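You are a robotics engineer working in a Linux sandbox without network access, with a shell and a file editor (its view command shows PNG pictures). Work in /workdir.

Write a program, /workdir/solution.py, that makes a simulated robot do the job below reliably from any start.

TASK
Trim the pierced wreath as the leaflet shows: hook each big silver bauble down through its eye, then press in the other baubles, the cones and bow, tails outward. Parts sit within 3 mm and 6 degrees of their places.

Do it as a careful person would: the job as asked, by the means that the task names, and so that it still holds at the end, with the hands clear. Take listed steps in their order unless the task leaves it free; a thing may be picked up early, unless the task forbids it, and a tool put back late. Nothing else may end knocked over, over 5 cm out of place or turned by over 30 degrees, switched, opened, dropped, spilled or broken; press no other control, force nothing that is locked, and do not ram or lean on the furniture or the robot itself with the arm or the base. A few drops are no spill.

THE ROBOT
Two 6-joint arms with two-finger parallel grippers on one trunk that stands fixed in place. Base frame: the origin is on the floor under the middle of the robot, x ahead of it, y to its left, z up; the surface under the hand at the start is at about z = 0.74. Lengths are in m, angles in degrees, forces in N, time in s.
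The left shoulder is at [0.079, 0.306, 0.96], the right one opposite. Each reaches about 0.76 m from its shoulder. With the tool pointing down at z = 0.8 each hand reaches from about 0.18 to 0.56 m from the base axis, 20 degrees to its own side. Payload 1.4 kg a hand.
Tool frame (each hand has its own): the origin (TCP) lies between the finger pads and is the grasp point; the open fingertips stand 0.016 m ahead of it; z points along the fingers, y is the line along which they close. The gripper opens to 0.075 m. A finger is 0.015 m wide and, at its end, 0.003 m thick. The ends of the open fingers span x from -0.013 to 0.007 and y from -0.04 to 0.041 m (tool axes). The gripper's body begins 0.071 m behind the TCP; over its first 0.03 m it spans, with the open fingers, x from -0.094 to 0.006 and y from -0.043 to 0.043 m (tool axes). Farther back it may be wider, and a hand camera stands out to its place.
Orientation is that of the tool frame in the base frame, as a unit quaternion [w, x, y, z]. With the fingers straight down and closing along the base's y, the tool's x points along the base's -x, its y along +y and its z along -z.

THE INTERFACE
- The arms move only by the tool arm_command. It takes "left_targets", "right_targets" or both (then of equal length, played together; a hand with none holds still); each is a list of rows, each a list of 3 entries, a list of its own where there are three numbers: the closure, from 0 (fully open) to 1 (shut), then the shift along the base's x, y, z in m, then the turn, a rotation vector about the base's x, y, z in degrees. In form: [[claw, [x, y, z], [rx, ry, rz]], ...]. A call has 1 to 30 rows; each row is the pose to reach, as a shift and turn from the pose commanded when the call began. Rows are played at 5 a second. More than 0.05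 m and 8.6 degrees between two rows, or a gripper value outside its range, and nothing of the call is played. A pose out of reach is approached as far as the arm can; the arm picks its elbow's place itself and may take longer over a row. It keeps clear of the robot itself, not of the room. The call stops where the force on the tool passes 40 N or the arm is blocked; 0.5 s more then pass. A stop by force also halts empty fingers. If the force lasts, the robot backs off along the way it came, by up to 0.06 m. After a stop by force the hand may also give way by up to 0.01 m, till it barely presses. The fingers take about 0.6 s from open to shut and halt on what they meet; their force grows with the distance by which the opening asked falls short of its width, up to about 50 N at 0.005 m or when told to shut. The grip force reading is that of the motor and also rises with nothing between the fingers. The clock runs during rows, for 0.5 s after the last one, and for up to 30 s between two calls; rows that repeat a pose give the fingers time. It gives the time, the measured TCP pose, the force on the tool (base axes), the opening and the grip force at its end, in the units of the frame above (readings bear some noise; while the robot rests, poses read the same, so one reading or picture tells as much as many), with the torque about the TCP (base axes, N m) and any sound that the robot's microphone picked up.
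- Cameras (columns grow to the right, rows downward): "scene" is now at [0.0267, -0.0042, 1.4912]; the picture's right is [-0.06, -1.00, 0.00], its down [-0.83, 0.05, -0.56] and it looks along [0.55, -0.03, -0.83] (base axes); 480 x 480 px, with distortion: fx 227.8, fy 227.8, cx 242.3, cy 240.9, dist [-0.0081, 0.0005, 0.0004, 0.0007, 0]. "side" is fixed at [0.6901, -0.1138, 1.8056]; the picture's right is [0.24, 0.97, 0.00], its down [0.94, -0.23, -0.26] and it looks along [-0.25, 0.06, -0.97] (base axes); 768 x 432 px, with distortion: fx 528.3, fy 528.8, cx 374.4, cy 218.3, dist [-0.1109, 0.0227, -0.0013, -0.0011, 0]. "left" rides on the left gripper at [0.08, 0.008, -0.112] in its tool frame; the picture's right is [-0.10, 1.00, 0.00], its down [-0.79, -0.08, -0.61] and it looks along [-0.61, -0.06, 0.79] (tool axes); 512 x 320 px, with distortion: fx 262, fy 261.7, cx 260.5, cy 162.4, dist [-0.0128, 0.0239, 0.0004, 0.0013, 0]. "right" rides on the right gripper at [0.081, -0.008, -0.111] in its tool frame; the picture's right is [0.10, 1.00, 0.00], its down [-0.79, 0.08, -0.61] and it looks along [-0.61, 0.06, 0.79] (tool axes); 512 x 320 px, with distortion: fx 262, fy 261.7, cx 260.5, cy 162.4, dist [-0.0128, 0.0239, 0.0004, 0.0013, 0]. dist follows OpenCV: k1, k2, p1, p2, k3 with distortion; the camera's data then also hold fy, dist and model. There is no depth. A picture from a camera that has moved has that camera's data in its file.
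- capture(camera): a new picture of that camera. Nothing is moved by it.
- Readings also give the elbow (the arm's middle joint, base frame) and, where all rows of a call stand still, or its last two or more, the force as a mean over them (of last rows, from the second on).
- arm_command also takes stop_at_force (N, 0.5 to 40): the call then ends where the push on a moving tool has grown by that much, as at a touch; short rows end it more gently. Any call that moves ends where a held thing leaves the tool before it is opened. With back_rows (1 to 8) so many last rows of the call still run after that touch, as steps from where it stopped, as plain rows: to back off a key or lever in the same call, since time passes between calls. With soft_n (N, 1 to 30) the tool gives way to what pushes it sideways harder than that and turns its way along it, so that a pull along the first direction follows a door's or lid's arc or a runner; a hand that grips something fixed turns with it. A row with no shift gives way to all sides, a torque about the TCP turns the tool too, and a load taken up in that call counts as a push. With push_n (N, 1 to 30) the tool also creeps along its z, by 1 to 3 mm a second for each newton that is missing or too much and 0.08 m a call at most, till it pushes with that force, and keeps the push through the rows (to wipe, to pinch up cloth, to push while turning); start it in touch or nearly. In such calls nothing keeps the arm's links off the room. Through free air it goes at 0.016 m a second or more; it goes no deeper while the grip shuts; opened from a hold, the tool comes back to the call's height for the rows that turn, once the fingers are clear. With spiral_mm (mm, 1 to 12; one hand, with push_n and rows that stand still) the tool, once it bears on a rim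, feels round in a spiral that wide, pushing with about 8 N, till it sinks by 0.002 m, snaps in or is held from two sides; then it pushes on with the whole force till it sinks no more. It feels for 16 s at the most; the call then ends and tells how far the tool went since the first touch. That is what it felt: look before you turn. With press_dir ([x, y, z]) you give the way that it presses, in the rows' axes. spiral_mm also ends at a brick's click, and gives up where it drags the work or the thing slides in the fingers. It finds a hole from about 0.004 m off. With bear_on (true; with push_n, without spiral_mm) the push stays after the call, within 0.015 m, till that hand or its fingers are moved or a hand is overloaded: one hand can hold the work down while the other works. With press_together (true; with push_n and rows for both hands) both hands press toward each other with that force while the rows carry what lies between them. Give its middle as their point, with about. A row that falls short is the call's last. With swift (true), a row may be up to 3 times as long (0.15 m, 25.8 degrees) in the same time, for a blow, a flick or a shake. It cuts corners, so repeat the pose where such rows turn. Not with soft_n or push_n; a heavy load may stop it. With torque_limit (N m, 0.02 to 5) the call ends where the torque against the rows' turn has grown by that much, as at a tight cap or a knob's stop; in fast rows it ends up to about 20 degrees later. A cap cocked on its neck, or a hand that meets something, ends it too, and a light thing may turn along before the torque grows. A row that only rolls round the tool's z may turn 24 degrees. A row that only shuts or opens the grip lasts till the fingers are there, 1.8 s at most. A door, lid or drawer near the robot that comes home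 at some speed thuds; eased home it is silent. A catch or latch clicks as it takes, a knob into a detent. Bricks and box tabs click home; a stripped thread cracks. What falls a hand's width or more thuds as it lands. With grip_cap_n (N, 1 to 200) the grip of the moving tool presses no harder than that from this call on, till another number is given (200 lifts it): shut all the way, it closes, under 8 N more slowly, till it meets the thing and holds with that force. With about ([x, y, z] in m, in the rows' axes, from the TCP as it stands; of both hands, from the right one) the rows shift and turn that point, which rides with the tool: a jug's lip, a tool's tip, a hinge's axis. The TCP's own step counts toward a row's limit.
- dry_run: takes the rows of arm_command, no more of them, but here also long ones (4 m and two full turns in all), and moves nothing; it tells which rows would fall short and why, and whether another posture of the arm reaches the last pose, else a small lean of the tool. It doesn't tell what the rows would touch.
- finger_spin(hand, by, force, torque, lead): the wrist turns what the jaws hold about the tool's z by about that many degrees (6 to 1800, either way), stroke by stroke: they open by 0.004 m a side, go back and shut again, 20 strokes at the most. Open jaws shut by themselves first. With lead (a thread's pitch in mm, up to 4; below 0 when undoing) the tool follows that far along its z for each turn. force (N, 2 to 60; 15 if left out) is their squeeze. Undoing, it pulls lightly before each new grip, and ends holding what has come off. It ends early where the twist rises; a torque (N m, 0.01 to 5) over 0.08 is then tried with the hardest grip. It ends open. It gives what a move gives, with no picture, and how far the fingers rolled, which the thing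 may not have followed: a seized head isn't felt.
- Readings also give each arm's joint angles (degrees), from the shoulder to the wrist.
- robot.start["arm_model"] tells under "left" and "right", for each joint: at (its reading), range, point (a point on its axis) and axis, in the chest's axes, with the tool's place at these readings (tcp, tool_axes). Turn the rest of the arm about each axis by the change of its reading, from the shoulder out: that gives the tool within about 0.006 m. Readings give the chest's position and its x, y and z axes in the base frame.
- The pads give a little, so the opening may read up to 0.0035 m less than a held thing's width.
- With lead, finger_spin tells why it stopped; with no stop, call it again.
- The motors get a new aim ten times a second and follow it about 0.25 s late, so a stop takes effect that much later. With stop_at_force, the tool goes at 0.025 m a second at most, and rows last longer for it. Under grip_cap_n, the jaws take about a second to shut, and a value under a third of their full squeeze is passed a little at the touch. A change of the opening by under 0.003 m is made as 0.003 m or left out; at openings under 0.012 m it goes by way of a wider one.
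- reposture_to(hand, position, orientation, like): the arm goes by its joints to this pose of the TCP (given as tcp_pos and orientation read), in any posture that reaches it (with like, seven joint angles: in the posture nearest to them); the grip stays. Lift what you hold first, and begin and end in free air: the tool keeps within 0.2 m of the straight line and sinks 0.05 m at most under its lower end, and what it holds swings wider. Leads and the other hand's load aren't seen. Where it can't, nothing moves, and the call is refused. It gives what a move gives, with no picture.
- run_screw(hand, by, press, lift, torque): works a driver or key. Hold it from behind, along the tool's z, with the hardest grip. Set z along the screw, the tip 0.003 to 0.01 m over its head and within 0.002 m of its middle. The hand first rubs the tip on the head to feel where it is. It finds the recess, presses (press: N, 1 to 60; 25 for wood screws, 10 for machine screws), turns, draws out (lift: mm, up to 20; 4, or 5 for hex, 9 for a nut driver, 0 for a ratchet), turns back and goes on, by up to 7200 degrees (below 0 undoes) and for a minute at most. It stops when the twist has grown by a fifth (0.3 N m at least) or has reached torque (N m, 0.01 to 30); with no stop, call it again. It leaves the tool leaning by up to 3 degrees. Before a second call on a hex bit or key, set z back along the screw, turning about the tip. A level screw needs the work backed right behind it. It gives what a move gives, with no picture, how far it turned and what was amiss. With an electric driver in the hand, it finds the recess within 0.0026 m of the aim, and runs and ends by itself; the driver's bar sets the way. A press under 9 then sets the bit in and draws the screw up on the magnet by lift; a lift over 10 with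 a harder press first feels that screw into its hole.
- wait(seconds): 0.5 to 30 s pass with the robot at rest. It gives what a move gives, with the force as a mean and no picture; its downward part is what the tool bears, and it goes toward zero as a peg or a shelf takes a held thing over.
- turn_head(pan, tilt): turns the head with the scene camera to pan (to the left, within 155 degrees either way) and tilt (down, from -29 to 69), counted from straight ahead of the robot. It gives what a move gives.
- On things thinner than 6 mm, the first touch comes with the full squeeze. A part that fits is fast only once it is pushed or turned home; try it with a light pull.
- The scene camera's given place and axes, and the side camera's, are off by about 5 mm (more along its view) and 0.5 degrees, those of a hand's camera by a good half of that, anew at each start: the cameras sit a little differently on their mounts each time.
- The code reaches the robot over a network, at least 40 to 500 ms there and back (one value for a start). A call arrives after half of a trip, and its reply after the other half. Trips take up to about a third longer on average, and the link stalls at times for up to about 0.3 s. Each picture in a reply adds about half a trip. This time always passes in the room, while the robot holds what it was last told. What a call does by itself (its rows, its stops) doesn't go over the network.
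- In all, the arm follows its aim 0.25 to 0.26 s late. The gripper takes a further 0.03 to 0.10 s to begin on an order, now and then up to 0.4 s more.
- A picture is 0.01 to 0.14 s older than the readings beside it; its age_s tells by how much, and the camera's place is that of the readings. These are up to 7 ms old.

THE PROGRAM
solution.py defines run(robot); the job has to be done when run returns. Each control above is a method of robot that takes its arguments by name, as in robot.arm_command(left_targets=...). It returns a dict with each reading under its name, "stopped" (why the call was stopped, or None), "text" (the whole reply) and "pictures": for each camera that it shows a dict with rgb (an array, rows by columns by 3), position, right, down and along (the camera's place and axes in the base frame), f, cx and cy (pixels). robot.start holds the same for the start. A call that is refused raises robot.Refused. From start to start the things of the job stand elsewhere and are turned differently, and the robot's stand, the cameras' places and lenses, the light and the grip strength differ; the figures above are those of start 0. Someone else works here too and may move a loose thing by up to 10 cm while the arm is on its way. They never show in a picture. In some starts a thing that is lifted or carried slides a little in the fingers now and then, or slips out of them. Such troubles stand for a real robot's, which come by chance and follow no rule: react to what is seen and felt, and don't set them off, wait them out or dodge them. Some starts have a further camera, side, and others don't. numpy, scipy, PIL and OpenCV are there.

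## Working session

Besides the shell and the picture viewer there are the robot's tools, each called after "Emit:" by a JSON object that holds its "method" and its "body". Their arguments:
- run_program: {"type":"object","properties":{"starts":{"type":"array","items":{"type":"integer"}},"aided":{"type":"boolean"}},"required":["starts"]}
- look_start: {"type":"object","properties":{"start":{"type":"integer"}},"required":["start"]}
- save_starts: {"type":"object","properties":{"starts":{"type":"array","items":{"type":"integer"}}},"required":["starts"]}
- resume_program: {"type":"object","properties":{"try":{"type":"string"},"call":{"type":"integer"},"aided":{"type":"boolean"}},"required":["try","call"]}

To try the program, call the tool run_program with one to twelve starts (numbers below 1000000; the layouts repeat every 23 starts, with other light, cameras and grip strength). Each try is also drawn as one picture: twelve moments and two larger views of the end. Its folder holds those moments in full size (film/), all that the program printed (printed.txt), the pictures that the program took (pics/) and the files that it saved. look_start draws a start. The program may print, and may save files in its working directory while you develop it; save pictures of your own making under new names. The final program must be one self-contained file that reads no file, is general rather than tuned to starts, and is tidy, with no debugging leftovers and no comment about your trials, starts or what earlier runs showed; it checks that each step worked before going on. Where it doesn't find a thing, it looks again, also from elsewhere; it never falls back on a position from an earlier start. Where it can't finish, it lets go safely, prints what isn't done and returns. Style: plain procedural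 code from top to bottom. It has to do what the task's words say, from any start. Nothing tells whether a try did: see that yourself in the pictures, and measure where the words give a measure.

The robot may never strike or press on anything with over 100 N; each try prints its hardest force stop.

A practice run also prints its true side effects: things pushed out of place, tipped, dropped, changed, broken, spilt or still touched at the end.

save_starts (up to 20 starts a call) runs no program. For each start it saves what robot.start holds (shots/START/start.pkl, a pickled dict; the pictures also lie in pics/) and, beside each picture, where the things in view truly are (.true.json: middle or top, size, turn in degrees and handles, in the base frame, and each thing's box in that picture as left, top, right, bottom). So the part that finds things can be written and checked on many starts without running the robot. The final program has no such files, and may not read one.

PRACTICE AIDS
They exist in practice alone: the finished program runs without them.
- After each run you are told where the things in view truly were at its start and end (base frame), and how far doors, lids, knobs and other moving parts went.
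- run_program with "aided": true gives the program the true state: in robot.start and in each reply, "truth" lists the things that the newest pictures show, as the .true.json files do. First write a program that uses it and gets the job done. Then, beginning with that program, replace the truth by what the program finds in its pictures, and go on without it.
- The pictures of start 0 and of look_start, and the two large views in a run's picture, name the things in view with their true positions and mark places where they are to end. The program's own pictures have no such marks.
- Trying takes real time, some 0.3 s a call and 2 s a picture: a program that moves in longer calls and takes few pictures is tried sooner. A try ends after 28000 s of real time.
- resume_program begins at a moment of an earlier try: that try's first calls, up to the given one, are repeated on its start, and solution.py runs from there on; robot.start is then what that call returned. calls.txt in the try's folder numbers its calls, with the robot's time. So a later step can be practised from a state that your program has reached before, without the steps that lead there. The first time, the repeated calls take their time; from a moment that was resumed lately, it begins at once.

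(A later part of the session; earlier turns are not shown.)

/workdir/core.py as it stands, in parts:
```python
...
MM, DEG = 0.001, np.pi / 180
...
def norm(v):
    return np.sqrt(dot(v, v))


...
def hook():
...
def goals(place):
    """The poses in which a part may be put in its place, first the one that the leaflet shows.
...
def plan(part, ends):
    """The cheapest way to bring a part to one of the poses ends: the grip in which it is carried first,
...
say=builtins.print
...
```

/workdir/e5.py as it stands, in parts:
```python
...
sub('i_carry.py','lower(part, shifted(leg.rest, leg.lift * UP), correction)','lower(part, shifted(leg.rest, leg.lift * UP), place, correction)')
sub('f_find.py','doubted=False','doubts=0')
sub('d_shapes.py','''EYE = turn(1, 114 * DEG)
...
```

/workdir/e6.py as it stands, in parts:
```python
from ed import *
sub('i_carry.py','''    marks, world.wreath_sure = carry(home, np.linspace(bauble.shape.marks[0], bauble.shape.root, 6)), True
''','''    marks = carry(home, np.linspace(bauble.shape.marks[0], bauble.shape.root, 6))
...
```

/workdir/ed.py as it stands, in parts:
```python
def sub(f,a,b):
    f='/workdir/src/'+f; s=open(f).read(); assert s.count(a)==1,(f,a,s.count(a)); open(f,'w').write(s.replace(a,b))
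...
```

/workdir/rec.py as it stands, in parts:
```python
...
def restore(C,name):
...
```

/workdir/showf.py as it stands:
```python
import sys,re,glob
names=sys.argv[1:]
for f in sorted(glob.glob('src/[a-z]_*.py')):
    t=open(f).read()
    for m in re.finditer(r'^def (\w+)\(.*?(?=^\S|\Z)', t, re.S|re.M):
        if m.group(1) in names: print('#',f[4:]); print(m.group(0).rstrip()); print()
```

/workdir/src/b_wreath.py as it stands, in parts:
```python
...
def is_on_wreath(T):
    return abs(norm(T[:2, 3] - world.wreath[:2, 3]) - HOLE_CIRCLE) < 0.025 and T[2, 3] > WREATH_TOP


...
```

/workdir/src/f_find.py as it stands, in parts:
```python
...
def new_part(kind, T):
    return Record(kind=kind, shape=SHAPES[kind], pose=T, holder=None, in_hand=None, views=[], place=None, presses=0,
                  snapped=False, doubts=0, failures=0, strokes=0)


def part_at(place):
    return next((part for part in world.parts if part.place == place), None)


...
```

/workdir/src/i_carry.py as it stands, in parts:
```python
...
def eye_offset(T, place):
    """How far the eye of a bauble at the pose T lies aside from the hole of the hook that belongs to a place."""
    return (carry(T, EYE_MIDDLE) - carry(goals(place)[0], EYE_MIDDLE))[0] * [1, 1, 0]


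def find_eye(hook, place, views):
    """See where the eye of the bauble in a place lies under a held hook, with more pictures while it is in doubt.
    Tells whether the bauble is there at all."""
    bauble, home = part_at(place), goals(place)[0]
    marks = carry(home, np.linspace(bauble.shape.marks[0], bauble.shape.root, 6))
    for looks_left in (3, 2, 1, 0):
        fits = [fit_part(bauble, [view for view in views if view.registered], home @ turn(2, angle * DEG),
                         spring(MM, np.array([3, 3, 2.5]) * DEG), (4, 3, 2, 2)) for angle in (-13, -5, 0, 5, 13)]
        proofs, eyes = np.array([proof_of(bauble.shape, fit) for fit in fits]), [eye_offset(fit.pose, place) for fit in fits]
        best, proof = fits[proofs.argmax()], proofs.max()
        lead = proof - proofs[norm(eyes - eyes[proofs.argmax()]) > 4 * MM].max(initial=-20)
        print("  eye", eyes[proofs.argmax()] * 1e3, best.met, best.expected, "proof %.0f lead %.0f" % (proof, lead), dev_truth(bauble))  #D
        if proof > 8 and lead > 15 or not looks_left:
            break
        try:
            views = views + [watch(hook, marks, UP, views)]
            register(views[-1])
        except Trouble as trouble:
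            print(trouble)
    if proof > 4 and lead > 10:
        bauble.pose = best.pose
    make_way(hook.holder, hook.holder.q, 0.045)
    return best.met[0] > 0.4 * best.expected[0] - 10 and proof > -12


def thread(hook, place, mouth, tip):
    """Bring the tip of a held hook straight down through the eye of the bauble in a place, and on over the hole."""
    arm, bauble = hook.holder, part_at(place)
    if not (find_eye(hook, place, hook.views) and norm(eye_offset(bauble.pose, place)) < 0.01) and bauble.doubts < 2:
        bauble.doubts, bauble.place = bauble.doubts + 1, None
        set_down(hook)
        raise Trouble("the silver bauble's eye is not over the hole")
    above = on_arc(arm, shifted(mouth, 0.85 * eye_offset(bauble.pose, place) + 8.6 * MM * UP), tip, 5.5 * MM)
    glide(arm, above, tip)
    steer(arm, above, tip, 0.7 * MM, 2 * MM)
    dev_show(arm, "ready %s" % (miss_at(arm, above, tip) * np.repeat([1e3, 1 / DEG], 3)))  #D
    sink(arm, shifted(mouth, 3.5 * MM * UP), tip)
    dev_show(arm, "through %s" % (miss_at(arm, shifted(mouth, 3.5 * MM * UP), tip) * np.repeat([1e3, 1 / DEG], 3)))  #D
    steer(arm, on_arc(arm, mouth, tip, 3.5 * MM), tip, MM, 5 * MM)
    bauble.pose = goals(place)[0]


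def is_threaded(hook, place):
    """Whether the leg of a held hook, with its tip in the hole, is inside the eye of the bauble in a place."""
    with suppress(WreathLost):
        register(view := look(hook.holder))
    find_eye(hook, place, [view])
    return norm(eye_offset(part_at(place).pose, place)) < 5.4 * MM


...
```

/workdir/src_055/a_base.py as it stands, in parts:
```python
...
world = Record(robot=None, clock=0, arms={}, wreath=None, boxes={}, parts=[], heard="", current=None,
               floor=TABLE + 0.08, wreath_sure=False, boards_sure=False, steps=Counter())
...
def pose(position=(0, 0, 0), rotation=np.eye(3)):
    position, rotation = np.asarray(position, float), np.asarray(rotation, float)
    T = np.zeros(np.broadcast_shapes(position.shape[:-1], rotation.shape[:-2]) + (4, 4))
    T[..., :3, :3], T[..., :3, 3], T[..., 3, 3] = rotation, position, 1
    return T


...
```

```bash
cd /workdir && cat > e_056b.py <<'EOF'
from ed import *
sub('i_carry.py', '''    Tells whether the bauble is there at all."""''', '''    Gives the likeliest pose of the bauble, or None if that is not there at all."""''')
sub('i_carry.py', '''    return best.met[0] > 0.4 * best.expected[0] - 10 and proof > -12
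''', '''    return best.pose if best.met[0] > 0.4 * best.expected[0] - 10 and proof > -12 else None
''')
sub('i_carry.py', '''    if not (find_eye(hook, place, hook.views) and norm(eye_offset(bauble.pose, place)) < 0.01) and bauble.doubts < 2:
''', '''    if (find_eye(hook, place, hook.views) is None or norm(eye_offset(bauble.pose, place)) > 0.01) and bauble.doubts < 2:
''')
sub('i_carry.py', '''    find_eye(hook, place, [view])
    return norm(eye_offset(part_at(place).pose, place)) < 5.4 * MM
''', '''    bauble, likely = part_at(place), find_eye(hook, place, [view])
    if likely is not None and norm(eye_offset(likely, place)) > 4.6 * MM and bauble.doubts < 3:
        bauble.doubts += 1
        return False
    return norm(eye_offset(bauble.pose, place)) < 5.4 * MM
''')
sub('f_find.py', 'snapped=False, doubts=0,', 'snapped=False, passed=False, doubts=0,')
EOF
python3 e_056b.py && python3 build.py && python3 lint.py core; for r in 053_start49 054_start3 050_start39 050_start36; do echo == $r; python3 lg.py $r 0 99999 s | cut -c1-150 | grep -v "^  examine\|^  before\|register\|^  in hand\|^  eye" | head -70; done 2>&1 | head -260
```

```text
unused ['run', 'say']
== 053_start49
S 0 n 138 t 351
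 plan cost 4.4 edges 113573 legs [(L,57,15),(put,0,15),(R,57,39),(put,0,39)]
S 0 n 178 t 438
 plan cost 2.3 edges 2590 legs [(R,57,38),(put,0,37)]
the wreath is not where it was
 wreath again [0.9 0.9] [531.1 2.1] [531.3 2.2]
S 0 n 207 t 510
 plan cost 1.2 edges 986 legs [(put,0,37)]
S 0 n 240 t 578
S 1 n 246 t 597
 plan cost 2.1 edges 2456 legs [(L,57,13),(put,0,12)]
S 1 n 291 t 685
S 2 n 296 t 695
 plan cost 2.1 edges 1704 legs [(L,57,15),(put,0,16)]
no free way for the right arm
S 2 n 342 t 798
S 3 n 347 t 806
 plan cost 12.3 edges 67010 legs [(L,19,37),(put,0,37),(R,19,1),(L,8,pass),(put,0,53)]
the hook part has moved
S 3 n 370 t 857
 plan cost 0 edges 66075 legs
 no plan at start 0 at goal 4154
 plan cost 0 edges 66812 legs
 no plan at start 0 at goal 3627
 strokes left 1000 511 228 best 0.191
 stroke left gain 0.184 0.255 tilt 36 [-42.8 25.9 0] to [-35 20.6 9.1 -34.8 20.6 8.2 -35.3 20.9 8.2] grip cost 4 [2.2 2.2 2.2]
S 3 n 395 t 914
 plan cost 10.9 edges 87976 legs [(L,19,31),(put,0,31),(R,19,8),(L,8,pass),(put,0,49)]
S 3 n 442 t 1011
 plan cost 6.8 edges 106439 legs [(R,19,5),(L,8,pass),(put,0,51)]
S 3 n 493 t 1120
 plan cost 4 edges 4802 legs [(put,0,52)]
 eye [-1.4 -0.5 -0.6] [92 8 20] [129 18 24] proof 5
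S 3 n 519 t 1184
the hook part is not where it was
S 3 n 542 t 1247
the hook part has moved
S 3 n 552 t 1279
the hook part has moved
S 3 n 572 t 1322
 plan cost 0 edges 51826 legs
 no plan at start 0 at goal 203
 plan cost 0 edges 47191 legs
 no plan at start 0 at goal 199
there is no room to grip the hook part in its place
S 3 n 582 t 1349
the hook part has moved
S 3 n 593 t 1372
S 3 n 627 t 1454
 plan cost 0 edges 45667 legs
 no plan at start 0 at goal 176
 plan cost 0 edges 50692 legs
 no plan at start 0 at goal 207
there is no room to grip the hook part in its place
S 3 n 634 t 1471
S 3 n 658 t 1533
S 3 n 683 t 1590
there is no room to swing the hook
S 3 n 690 t 1609
there is no room to swing the hook
S 4 n 706 t 1653
 plan cost 3.7 edges 60525 legs [(L,19,14),(R,8,pass),(put,0,1)]
S 4 n 742 t 1732
 plan cost 1 edges 53874 legs [(put,0,1)]
no free way for the left arm****
 plan cost 1 edges 52916 legs [(put,0,9)]
 plan cost 1 edges 53387 legs [(put,0,3)]
no free way for the left arm*
 eye [0.6 -0.4 -0.4] [136 11 48] [149 17 58] proof 13
S 4 n 798 t 1879
== 054_start3
S 0 n 2 t 7
the silver part is not where it was
S 0 n 31 t 76
 plan cost 4.4 edges 112937 legs [(L,57,12),(put,0,16),(R,57,37),(put,0,37)]
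the right arm stopped: row 20 (row 20: the arm cant take that pose from this posture; short by 0.007 m and 1 degrees)
 plan cost 3.7 edges 98969 legs [(put,0,19),(R,57,39),(put,0,39)]
no free way for the right arm*
S 0 n 78 t 188
the wreath is not where it was
 wreath again [0.9 0.9] [529.8 2.2] [530.4 3.3]
S 0 n 87 t 201
 plan cost 2.3 edges 2570 legs [(R,57,41),(put,0,40)]
S 0 n 133 t 298
the wreath is not where it was
 wreath again [0.9 0.9] [530.2 1.4] [529.8 2.2]
S 0 n 141 t 313
S 1 n 150 t 333
 plan cost 2.1 edges 2566 legs [(L,57,9),(put,0,11)]
S 1 n 190 t 418
S 2 n 197 t 433
 plan cost 2.1 edges 1695 legs [(L,57,23),(put,0,23)]
S 2 n 228 t 500
 plan cost 2.1 edges 1965 legs [(L,57,14),(put,0,17)]
S 2 n 264 t 574
S 3 n 269 t 582
 plan cost 0 edges 63966 legs
 no plan at start 0 at goal 3294
 plan cost 0 edges 63820 legs
 no plan at start 0 at goal 4002
there is no way to bring the hook part to its place
S 3 n 274 t 594
 plan cost 12.3 edges 71228 legs [(L,19,37),(put,0,37),(R,19,4),(L,8,pass),(put,0,52)]
the left board was not where it had been
S 3 n 348 t 760
 plan cost 11.9 edges 69279 legs [(L,19,37),(put,0,37),(R,19,7),(L,8,pass),(put,0,50)]
S 3 n 396 t 851
 plan cost 6.9 edges 95659 legs [(R,19,4),(L,8,pass),(put,0,51)]
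S 3 n 433 t 935
 plan cost 3.9 edges 4795 legs [(put,0,51)]
 eye [-7.5 2 -0] [116 0 2] [150 0 2] proof 0 lead 0 T631,-46,788/160/116
 eye [0.5 -0.5 -0] [157 4 13] [191 5 16] proof 2 lead 1 T631,-46,788/160/116
 eye [-0.1 -0.1 -0] [208 9 26] [252 13 34] proof 7 lead 5 T631,-46,788/160/116
 eye [-8.8 1.8 -0] [252 16 29] [298 23 57] proof 5 lead 1 T631,-46,788/160/116
 eye [-6.8 2.4 0] [30 15 19] [45 18 21] proof 5 lead 1 T631,-46,788/160/118
 eye [-2.7 0.6 -0] [71 15 30] [86 26 42] proof 4 lead 3 T631,-46,788/160/118
 eye [-2.5 0.6 -0] [97 22 47] [112 31 59] proof 12 lead 8 T631,-46,788/160/118
 eye [-0.2 -0.1 -0] [137 19 59] [152 37 74] proof 7 lead 1 T631,-46,788/160/118
   ~wreath 530,4,756/-2/0>533,3,756/-2/0 n474
the wreath is not where it was
 wreath again [0.9 0.9] [533.3 2.2] [530.2 1.4]
S 3 n 481 t 1040
the hook part is not where it was
S 3 n 510 t 1120
 plan cost 9.9 edges 96459 legs [(R,19,19),(put,0,19),(R,19,10),(L,8,pass),(put,0,54)]
S 3 n 540 t 1182
 plan cost 7.3 edges 89805 legs [(R,19,12),(L,8,pass),(put,0,51)]
S 3 n 576 t 1260
 plan cost 4.2 edges 4015 legs [(put,0,51)]
 plan cost 0 edges 106136 legs
 no plan at start 0 at goal 2915
 plan cost 4.4 edges 3918 legs [(put,0,52)]
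 eye [7.9 -4 0] [65 0 0] [80 0 0] proof 0 lead 0 T635,-48,788/150/117
 eye [7.5 -5.2 -0] [118 2 14] [140 4 15] proof 2 lead 0 T635,-48,788/150/117
 eye [-2.3 0.4 -0] [184 15 30] [209 18 36] proof 9 lead 4 T635,-48,788/150/117
 eye [5.1 -2.6 -0] [231 7 39] [253 13 46] proof 10 lead 2 T635,-48,788/150/117
 eye [7.5 -3.9 0] [0 0 0] [0 0 0] proof 0 lead 0 T635,-48,788/150/117
 eye [-8.3 2.1 0] [54 8 14] [55 12 20] proof 3 lead 1 T635,-48,788/150/117
 eye [-5 0.8 -0] [111 14 22] [116 18 37] proof 5 lead 2 T635,-48,788/150/117
 eye [4.9 -3.3 -0] [164 10 25] [173 12 43] proof 8 lead 2 T635,-48,788/150/117
S 3 n 636 t 1403
== 050_start39
S 0 n 128 t 344
 plan cost 2.1 edges 2094 legs [(L,57,24),(put,0,24)]
S 0 n 158 t 416
the right board was not where it had been
S 0 n 193 t 495
 plan cost 2 edges 2760 legs [(R,57,4),(put,0,4)]
S 0 n 233 t 583
S 1 n 241 t 605
 plan cost 2 edges 2108 legs [(L,57,6),(put,0,7)]
S 1 n 274 t 680
S 2 n 282 t 698
 plan cost 2 edges 2219 legs [(L,57,8),(put,0,7)]
S 2 n 317 t 766
S 3 n 323 t 781
 plan cost 3.7 edges 37637 legs [(L,19,6),(R,8,pass),(put,0,7)]
S 3 n 354 t 856
 plan cost 1.3 edges 34773 legs [(put,0,6)]
 eye [-1.5 -0.7 -2] [153 17 38] [177 25 54] proof 15
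S 4 n 381 t 918
 plan cost 6.2 edges 106156 legs [(L,19,13),(put,0,13),(L,19,14),(R,8,pass),(put,0,13)]
S 4 n 438 t 1037
 plan cost 3.6 edges 37915 legs [(L,19,6),(R,8,pass),(put,0,10)]
S 4 n 469 t 1106
 plan cost 1.1 edges 34819 legs [(put,0,11)]
 eye [-1.8 0 1.3] [107 11 22] [120 11 25] proof 16
   ~wreath 373,-15,756/-3/0>373,-15,756/-3/0 n487
the hook part does not go in
S 4 n 489 t 1149
 plan cost 1 edges 35397 legs [(put,0,11)]
 eye [-3 -2.1 -2.2] [121 10 30] [165 18 40] proof 4
S 5 n 517 t 1209
 plan cost 5.4 edges 53592 legs [(L,19,21),(R,8,pass),(put,0,9)]
S 5 n 550 t 1284
 plan cost 2 edges 50700 legs [(put,0,9)]
 eye [-0.4 0.9 0.5] [76 8 13] [94 12 23] proof 2
S 6 n 574 t 1337
 plan cost 2 edges 22526 legs [(R,41,7),(put,0,7)]
S 7 n 614 t 1423
 plan cost 3.2 edges 21873 legs [(R,41,27),(put,0,29)]
S 8 n 659 t 1525
 plan cost 2.2 edges 20651 legs [(R,41,29),(put,0,30)]
S 9 n 699 t 1619
 plan cost 2.5 edges 16809 legs [(L,42,43),(put,0,23)]
S 10 n 746 t 1719
 plan cost 2 edges 20380 legs [(R,42,2),(put,0,2)]
S 11 n 785 t 1808
 plan cost 2.6 edges 21920 legs [(R,42,14),(put,0,48)]
the right arm stopped: row 3 (row 3: the arm would meet the robots body; short by 0.018 m and 3 degrees)
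S 11 n 821 t 1884
S 11 n 826 t 1893
S 12 n 833 t 1911
 plan cost 0 edges 101335 legs
 no plan at start 0 at goal 34290
 plan cost 0 edges 103200 legs
 no plan at start 0 at goal 34567
 strokes right 1000 305 58 best 0.029
 stroke right gain 0.029 0.147 tilt 20 [71.9 -35 0] to [66.7 -32.5 0 66.5 -32.4 0 66.8 -32.5 0] grip cost 4 [1.1 1 1]
S 12 n 849 t 1957
 plan cost 4 edges 34758 legs [(R,4,20),(L,26,pass),(put,0,33)]
S 12 n 874 t 2013
 plan cost 1.1 edges 34989 legs [(put,0,33)]
the cone part is not seen in the fingers
S 12 n 887 t 2050
S 12 n 894 t 2067
 plan cost 4.2 edges 39096 legs [(L,4,37),(R,26,pass),(put,0,29)]
S 12 n 921 t 2131
 plan cost 1.1 edges 34577 legs [(put,0,29)]
no free way for the left arm
the cone part is not seen in the fingers
S 12 n 935 t 2180
== 050_start36
S 0 n 130 t 322
 plan cost 2.1 edges 2323 legs [(L,57,10),(put,0,10)]
S 0 n 160 t 385
S 1 n 167 t 405
 plan cost 2 edges 2102 legs [(L,57,4),(put,0,5)]
S 1 n 197 t 460
S 2 n 205 t 474
 plan cost 2.1 edges 2475 legs [(L,57,15),(put,0,16)]
no free way for the right arm
S 2 n 240 t 544
S 3 n 246 t 559
 plan cost 0 edges 77871 legs
 no plan at start 0 at goal 37781
 plan cost 0 edges 78306 legs
 no plan at start 0 at goal 37587
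 strokes left 121 1 0 best -0.013
 strokes right 420 8 0 best -0.007
 stroke right gain -0.007 -0.007 tilt 34 [1 -9.9 0] to [-1.4 -5.4 -20.1 -0 -6.4 -2.9 -1.4 -5.2 -19.3] grip cost 4 [4 4 4]
   ~wreath 367,-63,756/-90/0>368,-63,756/-90/0 n270
S 3 n 273 t 616
 plan cost 0 edges 76437 legs
 no plan at start 0 at goal 38079
 plan cost 0 edges 75896 legs
 no plan at start 0 at goal 38364
 strokes left 145 5 0 best -0.008
 strokes right 537 10 0 best -0.006
 stroke right gain -0.006 -0.006 tilt 35 [0.2 10 0] to [-1.8 4.4 18.3 -1.7 3.5 18.3 -2 5 20.2] grip cost 4 [4 4 4]
the hook part has moved
S 3 n 282 t 636
 plan cost 0 edges 78047 legs
 no plan at start 0 at goal 38155
 plan cost 0 edges 78288 legs
 no plan at start 0 at goal 37655
 strokes left 164 7 0 best -0.008
 strokes right 474 5 0 best -0.006
 stroke right gain -0.006 -0.006 tilt 35 [-0.4 -10 0] to [-1.7 -4.8 -11.6 0.6 -5.8 7.8 -1.6 -4.8 -14.2] grip cost 4 [4 4 4]
   ~wreath 368,-63,756/-90/0>370,-63,756/-89/0 n297
S 3 n 300 t 673
 plan cost 0 edges 78012 legs
 no plan at start 0 at goal 37790
 plan cost 0 edges 71828 legs
 no plan at start 0 at goal 37337
 strokes left 139 5 0 best -0.007
 strokes right 444 6 0 best -0.006
 stroke right gain -0.006 -0.006 tilt 34 [0.8 -30 0] to [6.7 -20.4 84.3 7.5 -18.1 78.4 -6.9 -21 -49.8] grip cost 4 [4 4 4]
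S 3 n 325 t 719
```

```bash
cd /workdir && cat t91.py | head -40; ls runs/050_start36 | head -30; ls runs/054_start3 | grep ck | head -30; sed -n 1,60p src/b_wreath.py; cat src/c_room.py
```

```text
from t18 import *
import sys
C.print=lambda *a: say(*a)
np.set_printoptions(precision=1,suppress=True,linewidth=200)
for spec in sys.argv[1:]:
    s,place,ang=map(int,spec.split(':'))
    layout(s,place+1); surroundings(s)
    p=part_at(place); p.pose=swung(p,ang*DEG); t=time.time()
    say('layout',s,'place',place,p.pose[:2,3]*1e3)
    try:
        S=plan_swing(p,swing_left(p,place))
        for f in (0,1):
            h=swung(p,f*S.angle); T,ch=beside_bead(h,np.sign(S.angle),f*S.angle,S.style,S.gap)
            say('  ',S.arm.name,S.gap,'chance %.2f'%ch[0],'shown %.2f'%bead_shown(p,S.arm,h,T,abs(S.gap))[0],' '.join('(%.0f %.0f %.0f)'%tuple(x) for x in carry(inverse(h)@T[0],fingertip(S.gap)[:4])*1e3),'%.1fs'%(time.time()-t))
    except Trouble as e: say(e)
calls.txt
ck_1026.pkl
ck_1038.pkl
ck_1052.pkl
ck_1065.pkl
ck_1079.pkl
ck_1104.pkl
ck_1161.pkl
ck_1197.pkl
ck_1211.pkl
ck_1237.pkl
ck_1266.pkl
ck_1273.pkl
ck_1287.pkl
ck_130.pkl
ck_1305.pkl
ck_1320.pkl
ck_1335.pkl
ck_1351.pkl
ck_1366.pkl
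ck_1392.pkl
ck_1405.pkl
ck_1434.pkl
ck_1466.pkl
ck_1472.pkl
ck_1491.pkl
ck_1496.pkl
ck_1501.pkl
ck_1506.pkl
ck_1511.pkl
ck_133.pkl
ck_141.pkl
ck_150.pkl
ck_190.pkl
ck_197.pkl
ck_228.pkl
ck_264.pkl
ck_269.pkl
ck_274.pkl
ck_31.pkl
ck_348.pkl
ck_396.pkl
ck_433.pkl
ck_481.pkl
ck_510.pkl
ck_540.pkl
ck_576.pkl
ck_636.pkl
ck_654.pkl
ck_680.pkl
ck_691.pkl
ck_704.pkl
ck_711.pkl
ck_723.pkl
ck_737.pkl
ck_767.pkl
ck_78.pkl
ck_799.pkl
ck_827.pkl
ck_860.pkl


# ---------------------------------------------------------------- pictures

def project(view, points, T=None):
    """Pixels of points as seen by the view's camera, or by that camera at the pose T."""
    local = carry(inverse(view.pose if T is None else T), points)
    depth = np.maximum(local[..., 2], 0.005)
    x, y = np.clip(local[..., 0] / depth, -2, 2), np.clip(local[..., 1] / depth, -2, 2)
    k1, k2, p1, p2 = view.dist[:4]
    r2 = x * x + y * y
    radial = 1 + r2 * (k1 + r2 * k2)
    bent = np.stack([x * radial + 2 * p1 * x * y + p2 * (r2 + 2 * x * x),
                     y * radial + 2 * p2 * x * y + p1 * (r2 + 2 * y * y)], -1)
    return bent * view.focal + view.centre


def rays(view, pixels):
    K = np.array([[view.focal[0], 0, view.centre[0]], [0, view.focal[1], view.centre[1]], [0, 0, 1]])
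    flat = cv2.undistortPoints(np.array(pixels, float).reshape(-1, 1, 2), K, view.dist)[:, 0]
    return unit(np.c_[flat, np.ones(len(flat))] @ view.pose[:3, :3].T)


def sample(image, pixels):
    if not pixels.size:
        return np.zeros(pixels.shape[:-1] + image.shape[2:], np.float32)
    grid = pixels.astype(np.float32).reshape(len(pixels), -1, 2)
    values = cv2.remap(image, grid, None, cv2.INTER_LINEAR, borderMode=cv2.BORDER_REPLICATE)
    return values.reshape(pixels.shape[:-1] + image.shape[2:])


BODY_PIECES = [np.array(list(itertools.product(*spans))) for spans in (((-0.08, -0.008), (-0.036, 0.036), (-0.2, -0.08)),
                                                                       ((0, 0.106), (-0.025, 0.025), (-0.14, -0.1)))]


def gripper_pieces(gap):
    """The gripper as convex sets of corners in the tool frame."""
    finger = FINGER_POINTS[:, :3] + [0, gap / 2, 0]
    halves = [finger[finger[:, 2] > -0.032], finger[finger[:, 2] < -0.03]]
    slide = np.array(list(itertools.product((-0.098, 0.012), (-0.045, 0.045), (-0.085, -0.055))))
    return halves + [half * [1, -1, 1] for half in halves] + [slide]


def blot(view, pieces, grow):
    mask = np.zeros(view.rgb.shape[:2], np.uint8)
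    for corners in pieces:
        cv2.fillConvexPoly(mask, cv2.convexHull(np.round(project(view, corners)).astype(np.int32)), 1)
    return cv2.dilate(mask, np.ones((2 * grow + 1, 2 * grow + 1), np.uint8))


def make_view(picture, arm=None):
    view = Record(rgb=picture["rgb"].astype(np.float32) + 12, dist=np.array(picture.get("dist", np.zeros(5)), float),
                  focal=np.array([picture["f"], picture.get("fy", picture["f"])]),
                  centre=np.array([picture["cx"], picture["cy"]]), arm=arm, cues={}, registered=False, slack=1)
    view.free = np.pad(np.ones(np.array(view.rgb.shape[:2]) - 6, np.float32), 3)
    if arm is None:
        axes = np.stack([picture["right"], picture["down"], picture["along"]], 1)
        view.pose = pose(picture["position"], Rotation.from_matrix(axes).as_matrix())
    else:
        view.q, view.lean, view.tool = arm.q, arm.lean, tool_of(arm)


# ---------------------------------------------------------------- the table

LEAFLET_LEAN = 29 * DEG
LEAFLET_SIZE = np.array([0.155, 0.212])
BOARD_TOP = 0.7675
BOARDS = {"left": ([-0.035, 0.29], np.array([0.1205, 0.0705])), "right": ([-0.012, -0.295], np.array([0.1505, 0.0705]))}
CUP_BESIDE = np.array([0.32, -0.445])
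SURROUNDINGS = {"cup": ([-0.05, -0.05, 0], [0.05, 0.05, 0.125]), "wall": ([0.09, -0.6, 0], [0.4, 1.4, 0.8]),
                "right end": ([-0.29, -0.5, 0], [0.2, -0.145, 0.33]), "left end": ([-0.44, 0.925, 0], [0.2, 1.25, 0.08])}
DIMPLES = np.array([[-0.075, 0.025], [0, 0.025], [0.075, 0.025]])


def rectangle(size, count):
    """Points along the sides of a rectangle with the half sizes size, and their outward normals."""
    normals = np.repeat([[1, 0, 0], [-1, 0, 0], [0, 1, 0], [0, -1, 0]], count, 0)
    along = np.tile(np.linspace(-0.95, 0.95, count), 4)[:, None]
    return (normals + along * np.cross(UP, normals)) * [*size, 0], normals


def fit_plate(views, centre, lean, size, span, cell):
    """Shift and turn a light rectangle about the vertical till its outline has the most contrast."""
    edge, normals = rectangle(size, 16 if span > 0.02 else 40)
    outline = carry(lean, np.vstack([edge + side * normals * (cell + 0.5 * MM) for side in (-1, 1)]))
    steps = np.arange(-span, span + cell / 2, cell)
    shifts = np.array(list(itertools.product(steps, steps, [0])))
    lights = [np.dstack([np.log(view.rgb.sum(-1)), view.free]) for view in views]
    best = (-np.inf, centre)
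    for angle in steps[::2] / 0.35:
        T = centre @ turn(2, angle)
        merit = -(norm(shifts) + abs(angle) * 0.1) / span
        for view, light in zip(views, lights):
            inside, outside = np.split(sample(light, project(view, carry(T, outline) + shifts[:, None])), 2, 1)
            shown = np.minimum(inside[..., 1], outside[..., 1]) > 0.99
            merit += (np.clip(inside[..., 0] - outside[..., 0], -0.1, 0.3) * shown).sum(1)
        best = max(best, (merit.max(), shifted(T, shifts[merit.argmax()])), key=lambda pair: pair[0])
    return best[1]


def find_leaflet(view):
    """The leaflet leans back behind the wreath."""
    lean = turn(1, LEAFLET_LEAN - np.pi / 2) @ pose([LEAFLET_SIZE[0], 0, 0])
    foot = pose([world.wreath[0, 3] + 0.21, world.wreath[1, 3], TABLE])
    foot = fit_plate([view], foot, lean, LEAFLET_SIZE, 0.08, 0.005)
    world.boxes["leaflet"] = (foot @ lean @ pose([0, 0, -0.06]), np.r_[LEAFLET_SIZE + 0.008, 0.068])


def find_surroundings(view):
    """Find the pen cup by its dark foot, and the green pieces of another kit in front of it.
    The wall behind the cup and the things at the table's two ends are kept clear of too."""
    spots = grid([-0.08, -0.08, 0], [0.08, 0.08, MM], 0.004) + [*world.wreath[:2, 3] + CUP_BESIDE, TABLE]
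    light, around = np.log(view.rgb.sum(-1)), np.linspace(20, 240, 23) * DEG
    inside, outside = (sample(light, project(view, spots[:, None] + polar(radius, around))) for radius in (0.033, 0.046))
    contrast = np.minimum(outside - inside, 0.6).mean(1)
    foot, doubt = (spots[contrast.argmax()], 0) if contrast.max() > 0.2 else (spots.mean(0), 0.03)
    for name, (low, high) in SURROUNDINGS.items():
        world.boxes[name] = (pose(foot + np.add(low, high) / 2), np.subtract(high, low) / 2 + [doubt, doubt, 0])
    spots = foot + grid([-0.5, -0.3, 0], [-0.15, 0.03, MM], 0.003)
    green = spots[greenness(sample(view.rgb, project(view, spots))) > 0.2]
    if len(green) > 100:
        low, high = np.percentile(green, [2, 98], axis=0)
        world.boxes["other kit"] = (pose((low + high) / 2), (high - low) / 2 + [0, 0, 0.035])


def find_board(name, views):
    """Find the perforated board on one side of the wreath, in ever finer searches."""
    beside, size = BOARDS[name]
    top = shifted(world.boxes[name][0], 0.03 * UP) if name in world.boxes else pose([*world.wreath[:2, 3] + beside, BOARD_TOP])
    for span, cell in ((0.11 if name in world.boxes else 0.08, 0.005), (0.012, 0.002), (0.004, 0.001)):
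        top = fit_plate(views, top, np.eye(4), size, span, cell)
    world.boxes[name] = (shifted(top, -0.03 * UP), np.r_[size + 0.0005, 0.03])


def board_edges(name, view):
    """For each point on the edges of a board that a view should show from near by, whether an edge is there."""
    edge, normals = rectangle(BOARDS[name][1], 40)
    across = carry(world.boxes[name][0], edge[:, None] + normals[:, None] * np.arange(-5, 6)[:, None] * MM + 0.03 * UP)
    eye, middle = view.pose[:3, 3], across[:, 5]
    shown = seen(view, across[:, 0]) & seen(view, across[:, -1]) & (norm(middle - eye) < 0.33)
    shown &= unhidden(eye, middle + 2 * MM * UP, part_spheres())
    light = sample(np.log(view.rgb.sum(-1)), project(view, across))
    return (np.abs(light[:, 2:] - light[:, :-2]).max(1) > 0.04)[shown]


def survey(arm):
    """Pictures that show each spot on the arm's side of the table at least twice."""
    side, middle = np.sign(arm.shoulder[1]), world.wreath[:3, 3]
    spots = np.array([[middle[0] + x, middle[1] + side * y, TABLE] for x in np.arange(-0.23, 0.33, 0.03)
                      for y in np.arange(-0.03, 0.54, 0.03)])
    spots = spots[(distance_to_wreath(spots) > 0) & (distance_to_box(spots, world.boxes["leaflet"]) > 0)]
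    wanted, views = np.full(len(spots), 2.0), []
    while len(views) < 10 and (wanted > 0).mean() > 0.04:
        targets = spots[random.choice(len(spots), 4000, p=(wanted + 0.01) / (wanted + 0.01).sum())]
        q, cameras = (column[:200] for column in standpoints(arm, targets, 0.27, 0.42, 50 * DEG))
        merit = np.array([np.minimum(shown_well(arm.view, spots, camera), wanted).sum() for camera in cameras])
        views.append(look_from_best(arm, q, 6 * merit / merit.max(), 0.02))
        wanted = np.maximum(wanted - shown_well(views[-1], spots, views[-1].pose), 0)
    return views


def shown_well(view, spots, camera):
    sight = camera[:3, 3] - spots
    passing = spots + sight * ((TRUNK[0][2, 3] - TABLE) / sight[:, 2:])
    return (seen(view, spots, camera) & (norm(sight) < 0.48) & (unit(sight)[:, 2] > 0.6)
            & (distance_to_box(passing, TRUNK) > 0.01)) * 1.0
```

```bash
cd /workdir && python3 showf.py plan reachable plan_stroke strokes_with stands_up check_neighbours goals make_way is_on_wreath 2>&1 | head -230
```

```text
# a_base.py
def make_way(arm, goal, room=0.02):
    """Park the other arm if it is near the way of this one."""
    spheres = arm_spheres(arm, np.linspace(arm.q, goal, 8), arm.gap).reshape(-1, 4)
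    if (distance_to_arm(spheres[:, :3], other_arm(arm)) - spheres[:, 3]).min() < room:
        park(other_arm(arm))

# b_wreath.py
def is_on_wreath(T):
    return abs(norm(T[:2, 3] - world.wreath[:2, 3]) - HOLE_CIRCLE) < 0.025 and T[2, 3] > WREATH_TOP

# f_find.py
def check_neighbours(part):
    """Make sure in the close pictures of a part that the loose parts around it are still where they were."""
    for other in list(world.parts):
        if other is not part and other.place is None and not other.holder and norm(other.pose[:3, 3] - part.pose[:3, 3]) < 0.15:
            fit = fit_part(other, part.views, other.pose, spring(0.002, 0.05), (5, 3, 2))
            if len(fit.matches) > 1 and share_met(fit) > 0.6:
                other.pose = fit.pose
            elif fit.expected.sum() > 100 and share_met(fit) < 0.25:
                print("  neighbour gone", other.kind, other.pose[:3, 3], fit.met, fit.expected)  #D
                forget(other)
    find_parts(part.views)

# h_plan.py
def goals(place):
    """The poses in which a part may be put in its place, first the one that the leaflet shows.
    A hook that is put in turned another way has to be swung round afterwards."""
    kind, angle = PLACES[place]
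    if kind == "silver":
        return seat(kind, angle, heading(polar(1, PLACES[place + 3][1] * DEG) - polar(1, angle * DEG)))[None]
    return seat(kind, angle, angle * DEG)[None] if kind == "bow" else seat(kind, angle, HOOK_HEADING + np.arange(24) * 15 * DEG)

# h_plan.py
def reachable(part, rests, grips):
    """The arms, rests and grips that go together by a quick check, and the cost of each such set."""
    corners = placed(grips, HAND_CORNERS)
    heights = np.einsum("ri,gci->rgc", rests[:, 2, :3], corners[..., :3]) + rests[:, 2, 3, None, None] - corners[..., 3]
    steep = rests[:, 2, :3] @ grips[:, :3, 2].T < -np.where(lies_low(part, rests), 0.8, 0.4)[:, None]
    r, g = np.nonzero((heights.min(2) > TABLE) & steep)
    tools, slant_cost = rests[r] @ grips[g], np.where(lies_low(part, rests[r]), 6, 0.6)
    costs = np.array([strain(backward(arm, tools) - arm.errors[:6]) for arm in world.arms.values()])
    some = np.flatnonzero(np.isfinite(costs).any(0))
    room = hand_room(placed(tools[some], HAND_CORNERS), part, HAND_CORNERS[:, 2] > -0.04, lies_low(part, rests[r[some]]))
    costs[:, some[room < 0.5 * MM]] = np.inf
    a, e = np.nonzero(np.isfinite(costs))
    return a, r[e], g[e], costs[a, e] + 1 + slant_cost[e] * (1 + tools[e, 2, 2]) + random.uniform(0, 0.05, len(e))

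# h_plan.py
def plan(part, ends):
    """The cheapest way to bring a part to one of the poses ends: the grip in which it is carried first,
    and the rest or the other hand's grip to which that leads. None if there is no way."""
    arms, grips = list(world.arms.values()), useful_grips(part, ends)
    rests, size = np.concatenate([part.pose[None], ends, stations(part)]), len(grips.poses)
    graph = Record(part=part, grips=grips, rests=rests, size=size, start=2 * size, edges=np.zeros(0, EDGE),
                   goals=2 * size + 1 + np.arange(len(ends)))
    if part.holder:
        grips.poses[0] = grips.firsts[0] = inverse(part.in_hand)
        grips.widths[0], grips.rough[0] = part.width, by_legs(part, part.width)
        graph.start = size * (part.holder is arms[1])
    else:
        add_rests(graph, np.array([0]), True, False)
    for lift, toll in [(0, 0), *LIFTS.get(part.kind, ())]:
        add_rests(graph, 1 + np.arange(len(ends)), False, True, lift, toll)
    way = cheapest(graph)
    for enough, by_stations in ((3.6, False), (5.4, True)):
        if not len(way) or way["cost"].sum() > enough - bool(part.holder):
            if by_stations:
                add_rests(graph, np.arange(1 + len(ends), len(rests)), True, True)
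            add_passes(graph)
            way = cheapest(graph)
    print("  plan cost %.2f" % way["cost"].sum(), "edges", len(graph.edges), "legs", [(("LR"[e["head"] // size], round(grips.widths[e["head"] % size] * 1e3)) if e["head"] < 2 * size else ("put", round(e["lift"] * 1e3))) + ((round(np.arccos(-(rests[max(e["head"], e["tail"]) - 2 * size] @ grips.poses[min(e["head"], e["tail"]) % size])[2, 2]) / DEG),) if max(e["head"], e["tail"]) >= 2 * size else ("pass",)) + (round(float(e["cost"]), 1),) for e in way])  #D
    if not len(way):
        print("  no plan", "at start", np.isfinite(graph.edges["cost"][graph.edges["tail"] == graph.start]).sum(), "at goal", np.isfinite(graph.edges["cost"][np.isin(graph.edges["head"], graph.goals)]).sum())  #D
        return None

    def grip_at(node):
        return Record(arm=arms[node // size], grip=grips.firsts[node % size], squared=grips.poses[node % size],
                      width=grips.widths[node % size])

    edge = way[0 if part.holder else 1]
    leg = grip_at(edge["tail"])
    leg.taker = grip_at(edge["head"]) if edge["head"] < 2 * size else None
    leg.rest, leg.lift, leg.home = rests[max(edge["head"] - 2 * size, 0)], edge["lift"], edge["head"] in graph.goals
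    return leg

# h_plan.py
def stands_up(part):
    """Whether a part is a hook that stands on a narrow side of its bead."""
    return part.kind == "hook" and abs(part.pose[2, 1]) < 0.4

# h_plan.py
def plan_stroke(part):
    """A stroke of the fingertips that pushes or draws a lying part to where it is easier to grip, or None."""
    gap, options = 0.013 * (part.kind in ("red", "gold")), []
    for arm in world.arms.values():
        T, ways = sample_strokes(part, arm, gap)
        if not len(T):
            continue
        promise = openness(part, part.pose[:3, 3] + 0.025 * ways)
        k = np.argsort(-promise - random.uniform(size=len(T)) * np.ptp(promise))[:1000]
        T, ways = T[k], ways[k]
        rests, gains = outcomes(part, T, ways, gap)
        costs, grips = np.zeros(len(T)), inverse(part.pose) @ T
        for s, length in enumerate([0, *STROKES]):
            k = np.flatnonzero(np.isfinite(costs) & (gains[max(s - 1, 0):].max(0) > -0.01))
            costs[k] = np.maximum(costs[k], crowding(arm, part, shifted(part.pose, length * ways[k]), grips[k], np.full(len(k), gap), 0 * k))
            gains[s - 1] -= (0.003 * costs + 0.1 * length + 0.01 * (1 + T[:, 2, 2])) if s else 0
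        print("  strokes", arm.name, len(T), np.isfinite(gains).any(0).sum(), (gains > 0).any(0).sum(), "best %.3f" % gains.max())  #D
        for k in np.argsort(-gains.max(0))[:25]:
            s = gains[:, k].argmax()
            options.append(Record(arm=arm, grip=grips[k], width=gap, shift=STROKES[s] * ways[k], rests=rests[s, k], gain=gains[s, k]))
    options = sorted([option for option in options if option.gain > -0.02], key=lambda option: -option.gain)[:30]
    if not options:
        return None
    costs = grip_costs(part, np.concatenate([part.pose[None]] + [option.rests for option in options]))
    gains = np.array([option.gain for option in options]) + 0.04 * (costs[0] - costs[1:].reshape(-1, 3).mean(1))
    best = options[gains.argmax()]
    print("  stroke", best.arm.name, "gain %.3f %.3f tilt %.0f" % (best.gain, gains.max(), np.arccos(-(part.pose @ best.grip)[2, 2]) / DEG), best.shift * 1e3, "to", difference(best.rests, part.pose)[:, [0, 1, 5]].ravel() * np.tile([1e3, 1e3, 1 / DEG], 3), "grip cost %.1f" % costs[0], costs[1:].reshape(-1, 3)[gains.argmax()])  #D
    return best
```

```bash
cd /workdir && sed -n 1,60p t18.py; grep -n "def load_checkpoint\|def auto_resume" -A22 dv.py | head -70; ls runs/050_start36 | grep "ck_2[0-9][0-9]\.\|ck_1[0-9][0-9]\."; grep -n "HOLE_CIRCLE =\|WREATH_TOP\b.*=\|^TRUNK\|^RING\|^WREATH" src/*.py
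```

```text
from dv import *
rec.restore(C,f'runs/016_start10/ck.pkl')
O=pickle.load(open('v/layouts2.pkl','rb'))
def layout(s,upto):
    L,world.wreath,world.boxes,E=O[s]; world.floor=TABLE; [setattr(world.arms[n],"errors",e) for n,e in E.items()]; world.parts=[new_part(*x) for x in L]
    for place,(kind,ang) in enumerate(PLACES[:upto]):
        p=[p for p in world.parts if p.kind==kind and p.place is None][0]; p.place=place; p.pose=goals(place)[0]
if __name__=='__main__':
  for s in (10,0,3):
    layout(s,3); p=[p for p in world.parts if p.kind=='hook'][0]
    R=stations(p); G,W=sample_grips(p.shape); G=G[W>.015]; W=W[W>.015]
    ang=np.arctan2(-G[:,2,2],np.abs(G[:,1,2]))/DEG   # tilt toward the legs when lying
    cam=np.sign(-G[:,2,0]*0+G[:,2,0])  # camera on the bead's side
    for name,sel in (('up',R[:,2,2]>.9),('lying table',(R[:,2,2]<.1)&(R[:,2,3]<.76)),('lying board',(R[:,2,2]<.1)&(R[:,2,3]>.76))):
        Q=R[sel][:120]
        for arm in world.arms.values():
            r,g=np.indices((len(Q),len(G))).reshape(2,-1); T=Q[r]@G[g]; ok=(T[:,2,2]<-.3)&np.isfinite(strain(joints_for(arm,T))); r,g=r[ok],g[ok]
            c=crowding(arm,p,Q[r],G[g],W[g],np.full(len(g),PLAY)); f=np.isfinite(c)
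            for sg in (1,-1):
                m=cam[g]==sg
                print(s,name,len(Q),arm.name,sg,'reach',np.histogram(ang[g][m],np.arange(20,75,5))[0],'free',np.histogram(ang[g][m&f],np.arange(20,75,5))[0])
67:def auto_resume(robot):
68-    """finds the checkpoint that belongs to the moment resumed; False at a fresh start"""
69-    import os,glob,re
70-    world.robot=rec.Rec(robot); t=robot.start['clock']
71-    if t<5: return False
72-    s=int(re.search(r'start(\d+)',os.getcwd()).group(1)); best=[]
73-    for f in glob.glob(f'/workdir/runs/*_start{s}/ck*.pkl'):
74-        d=os.path.dirname(f); m=re.search(r'ck_(\d+)',f)
75-        if not os.path.exists(d+'/calls.txt'): continue
76-        L=open(d+'/calls.txt').read().splitlines(); n=int(m.group(1)) if m else len(L)
77-        if n<=len(L): best.append((abs(float(L[n-1].split()[1])-t),f))
78-    dt,f=min(best); say('resumed',f,dt); resume(robot,f.split('/')[-2],f.split('/')[-1])
79-    if f.endswith('/ck.pkl'): world.boxes.update(pickle.load(open('/workdir/v/boards.pkl','rb'))[s%23])
80-    if 'cup' not in world.boxes: surroundings(s)
81-    return True
82-def one_thread():
83-    import ctypes,glob,os
84-    for f in glob.glob(os.path.dirname(np.__file__)+'.libs/*openblas*'):
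85-        L=ctypes.CDLL(f)
86-        for n in ('scipy_openblas_set_num_threads64_','openblas_set_num_threads64_','openblas_set_num_threads'):
87-            if hasattr(L,n): getattr(L,n)(1)
88-    cv2.setNumThreads(1)
89-one_thread()
ck_130.pkl
ck_160.pkl
ck_167.pkl
ck_197.pkl
ck_205.pkl
ck_240.pkl
ck_246.pkl
ck_273.pkl
ck_282.pkl
src/a_base.py:234:TRUNK = (pose([0.05, 0, 0.835]), np.array([0.127, 0.44, 0.03]))
src/a_base.py:237:WREATH_TOP = 0.7692
src/b_wreath.py:137:WREATH_COLOUR = np.array([170, 181, 123])
src/b_wreath.py:327:WREATH_SPREAD = np.array([0.05, 0.05, 0.0003, 0.0005, 0.0005, 0.2])
```

```bash
cd /workdir && cat > t92.py <<'EOF'
from dv import *
import sys
C.print=lambda *a: say(*a)
np.set_printoptions(precision=1,suppress=True,linewidth=200)
def load(f):
    rec.restore(C,f)
    for p in world.parts:
        if not hasattr(p,'passed'): p.passed=False
def move(dx,dy=0):
    M=pose([dx,dy,0])
    for p in world.parts:
        if is_on_wreath(p.pose): p.pose=M@p.pose
    world.wreath=M@world.wreath
f=sys.argv[1]; place=int(sys.argv[2])
for dx in map(float,sys.argv[3:]):
    load(f); move(dx*MM)
    say('== dx',dx,'wreath',world.wreath[:2,3]*1e3,'goal',goals(place)[0,:2,3]*1e3)
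    for p in world.parts:
        if p.kind=='hook' and p.place is None:
            say('hook',p.pose[:3,3]*1e3,p.pose[:3,2],p.pose[:3,0]); t=time.time(); plan(p,goals(place))
EOF
(python3 t92.py runs/050_start36/ck_246.pkl 3 0 25 40 > o1.txt 2>&1 &) ; python3 t92.py runs/054_start3/ck_269.pkl 3 0 -25 -40 > o2.txt 2>&1; sleep 20; cut -c1-220 o1.txt o2.txt; grep -n "^PLACES" -A8 src/*.py; grep -n "def distance_to_wreath" -A8 src/*.py; grep -n "HOLE_CIRCLE" src/a_base.py src/b_wreath.py | head -3
```

```text
== dx 0.0 wreath [367.8 -62.7] goal [ 357.3 -168. ]
hook [578.1 230.6 743.7] [ 0.9 -0.5  0. ] [-0.5 -0.9  0. ]
  plan cost 7.97 edges 90453 legs [('L', 19, 35, 2.1), ('R', 8, 'pass', 3.0), ('put', 0, 24, 2.8)]
hook [178.1 -93.7 744. ] [ 0.1 -1.  -0. ] [ 1.   0.1 -0. ]
  plan cost 0.00 edges 74328 legs []
  no plan at start 0 at goal 37001
hook [291.8 131.8 740.9] [-1.   0.3  0. ] [ 0.3  1.  -0. ]
  plan cost 4.38 edges 42342 legs [('L', 19, 6, 1.5), ('R', 8, 'pass', 1.7), ('put', 0, 11, 1.1)]
== dx 25.0 wreath [392.8 -62.7] goal [ 382.3 -168. ]
hook [578.1 230.6 743.7] [ 0.9 -0.5  0. ] [-0.5 -0.9  0. ]
  plan cost 8.11 edges 75040 legs [('L', 19, 34, 2.0), ('put', 0, 33, 2.0), ('L', 19, 8, 1.1), ('R', 8, 'pass', 1.6), ('put', 0, 3, 1.4)]
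hook [178.1 -93.7 744. ] [ 0.1 -1.  -0. ] [ 1.   0.1 -0. ]
  plan cost 0.00 edges 66903 legs []
  no plan at start 0 at goal 38472
hook [291.8 131.8 740.9] [-1.   0.3  0. ] [ 0.3  1.  -0. ]
  plan cost 4.36 edges 42953 legs [('L', 19, 3, 1.5), ('R', 8, 'pass', 1.5), ('put', 0, 4, 1.4)]
== dx 40.0 wreath [407.8 -62.7] goal [ 397.3 -168. ]
hook [578.1 230.6 743.7] [ 0.9 -0.5  0. ] [-0.5 -0.9  0. ]
  plan cost 8.06 edges 71252 legs [('L', 19, 33, 2.0), ('put', 0, 32, 2.0), ('L', 19, 10, 1.1), ('R', 8, 'pass', 1.5), ('put', 0, 4, 1.5)]
hook [178.1 -93.7 744. ] [ 0.1 -1.  -0. ] [ 1.   0.1 -0. ]
  plan cost 0.00 edges 54283 legs []
  no plan at start 0 at goal 37475
hook [291.8 131.8 740.9] [-1.   0.3  0. ] [ 0.3  1.  -0. ]
  plan cost 4.42 edges 43020 legs [('L', 19, 9, 1.6), ('R', 8, 'pass', 1.6), ('put', 0, 8, 1.3)]
== dx 0.0 wreath [530.2   1.5] goal [635.1 -12. ]
hook [665.6 228.4 741.5] [ 0.9 -0.5  0.1] [-0.5 -0.9  0. ]
  plan cost 0.00 edges 71642 legs []
  no plan at start 0 at goal 3419
hook [316.3  98.6 740. ] [-0.3 -0.8 -0.6] [ 1.  -0.2 -0.2]
  plan cost 10.82 edges 85677 legs [('L', 19, 12, 1.9), ('put', 0, 36, 2.1), ('R', 19, 10, 1.1), ('L', 8, 'pass', 1.6), ('put', 0, 51, 4.0)]
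hook [345.1 206.1 734.3] [ 0.5 -0.8 -0. ] [-0.8 -0.5  0.1]
  plan cost 0.00 edges 91983 legs []
  no plan at start 0 at goal 3635
== dx -25.0 wreath [505.2   1.5] goal [610.1 -12. ]
hook [665.6 228.4 741.5] [ 0.9 -0.5  0.1] [-0.5 -0.9  0. ]
  plan cost 0.00 edges 55560 legs []
  no plan at start 0 at goal 7761
hook [316.3  98.6 740. ] [-0.3 -0.8 -0.6] [ 1.  -0.2 -0.2]
  plan cost 8.94 edges 64281 legs [('L', 19, 30, 2.1), ('R', 8, 'pass', 2.4), ('put', 0, 53, 4.5)]
hook [345.1 206.1 734.3] [ 0.5 -0.8 -0. ] [-0.8 -0.5  0.1]
  plan cost 0.00 edges 80324 legs []
  no plan at start 0 at goal 8393
== dx -40.0 wreath [490.2   1.5] goal [595.1 -12. ]
hook [665.6 228.4 741.5] [ 0.9 -0.5  0.1] [-0.5 -0.9  0. ]
  plan cost 0.00 edges 68241 legs []
  no plan at start 0 at goal 11786
hook [316.3  98.6 740. ] [-0.3 -0.8 -0.6] [ 1.  -0.2 -0.2]
  plan cost 8.91 edges 65801 legs [('L', 19, 24, 2.0), ('R', 8, 'pass', 3.0), ('put', 0, 50, 4.0)]
hook [345.1 206.1 734.3] [ 0.5 -0.8 -0. ] [-0.8 -0.5  0.1]
  plan cost 0.00 edges 82332 legs []
  no plan at start 0 at goal 11537
src/b_wreath.py:133:PLACES = [("silver", -28.48), ("silver", -151.51), ("silver", 82.46), ("hook", -9.3), ("hook", -170.84),
src/b_wreath.py-134-          ("hook", 101.79), ("red", 54.95), ("red", -56), ("red", -124), ("gold", 12.43), ("gold", 167.5),
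src/b_wreath.py-135-          ("gold", 123.54), ("cone", 33.58), ("cone", 145.46), ("bow", -90)]
src/b_wreath.py-136-HOLE_CIRCLE, OUTER_RIM, INNER_RIM, RIM_ROUNDING, CHAMFER = 0.112, 0.1369, 0.0869, 0.0026, 0.0017
src/b_wreath.py-137-WREATH_COLOUR = np.array([170, 181, 123])
src/b_wreath.py-138-BORES = {"silver": 0.0178, "red": 0.0056, "gold": 0.0056, "cone": 0.0022, "bow": 0.0022, "hook": 0.0015}
src/b_wreath.py-139-
src/b_wreath.py-140-
src/b_wreath.py-141-def greenness(rgb):
src/a_base.py:281:def distance_to_wreath(points):
src/a_base.py-282-    radius = norm(points[..., :2] - world.wreath[:2, 3])
src/a_base.py-283-    side, above = np.abs(radius - 0.115) - 0.039, points[..., 2] - WREATH_TOP + 0.013
src/a_base.py-284-    return np.hypot(np.maximum(side, 0), np.maximum(above, 0)) - 0.013
src/a_base.py-285-
src/a_base.py-286-
src/a_base.py-287-def distance_to_room(points, parts, far=0.03):
src/a_base.py-288-    """How far points are from the fixed things, the wreath and the spheres of the given parts, up to far."""
src/a_base.py-289-    distance, columns = np.full(len(points), far), np.ascontiguousarray(points.T)
src/b_wreath.py:136:HOLE_CIRCLE, OUTER_RIM, INNER_RIM, RIM_ROUNDING, CHAMFER = 0.112, 0.1369, 0.0869, 0.0026, 0.0017
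src/b_wreath.py:167:        throat = polar(HOLE_CIRCLE, angle * DEG, -chamfer) + out * BORES[kind]
src/b_wreath.py:302:    return abs(norm(T[:2, 3] - world.wreath[:2, 3]) - HOLE_CIRCLE) < 0.025 and T[2, 3] > WREATH_TOP
```

```bash
cd /workdir && cat solution.py && rm -rf src_056 && cp -r src src_056 && df -h . | tail -1
```

```text
import sys
sys.path.insert(0, '/workdir')
import dv
def run(robot):
    dv.dev_run(robot, limit=5000)
/dev/vda        252G   19G   63G  23% /
```

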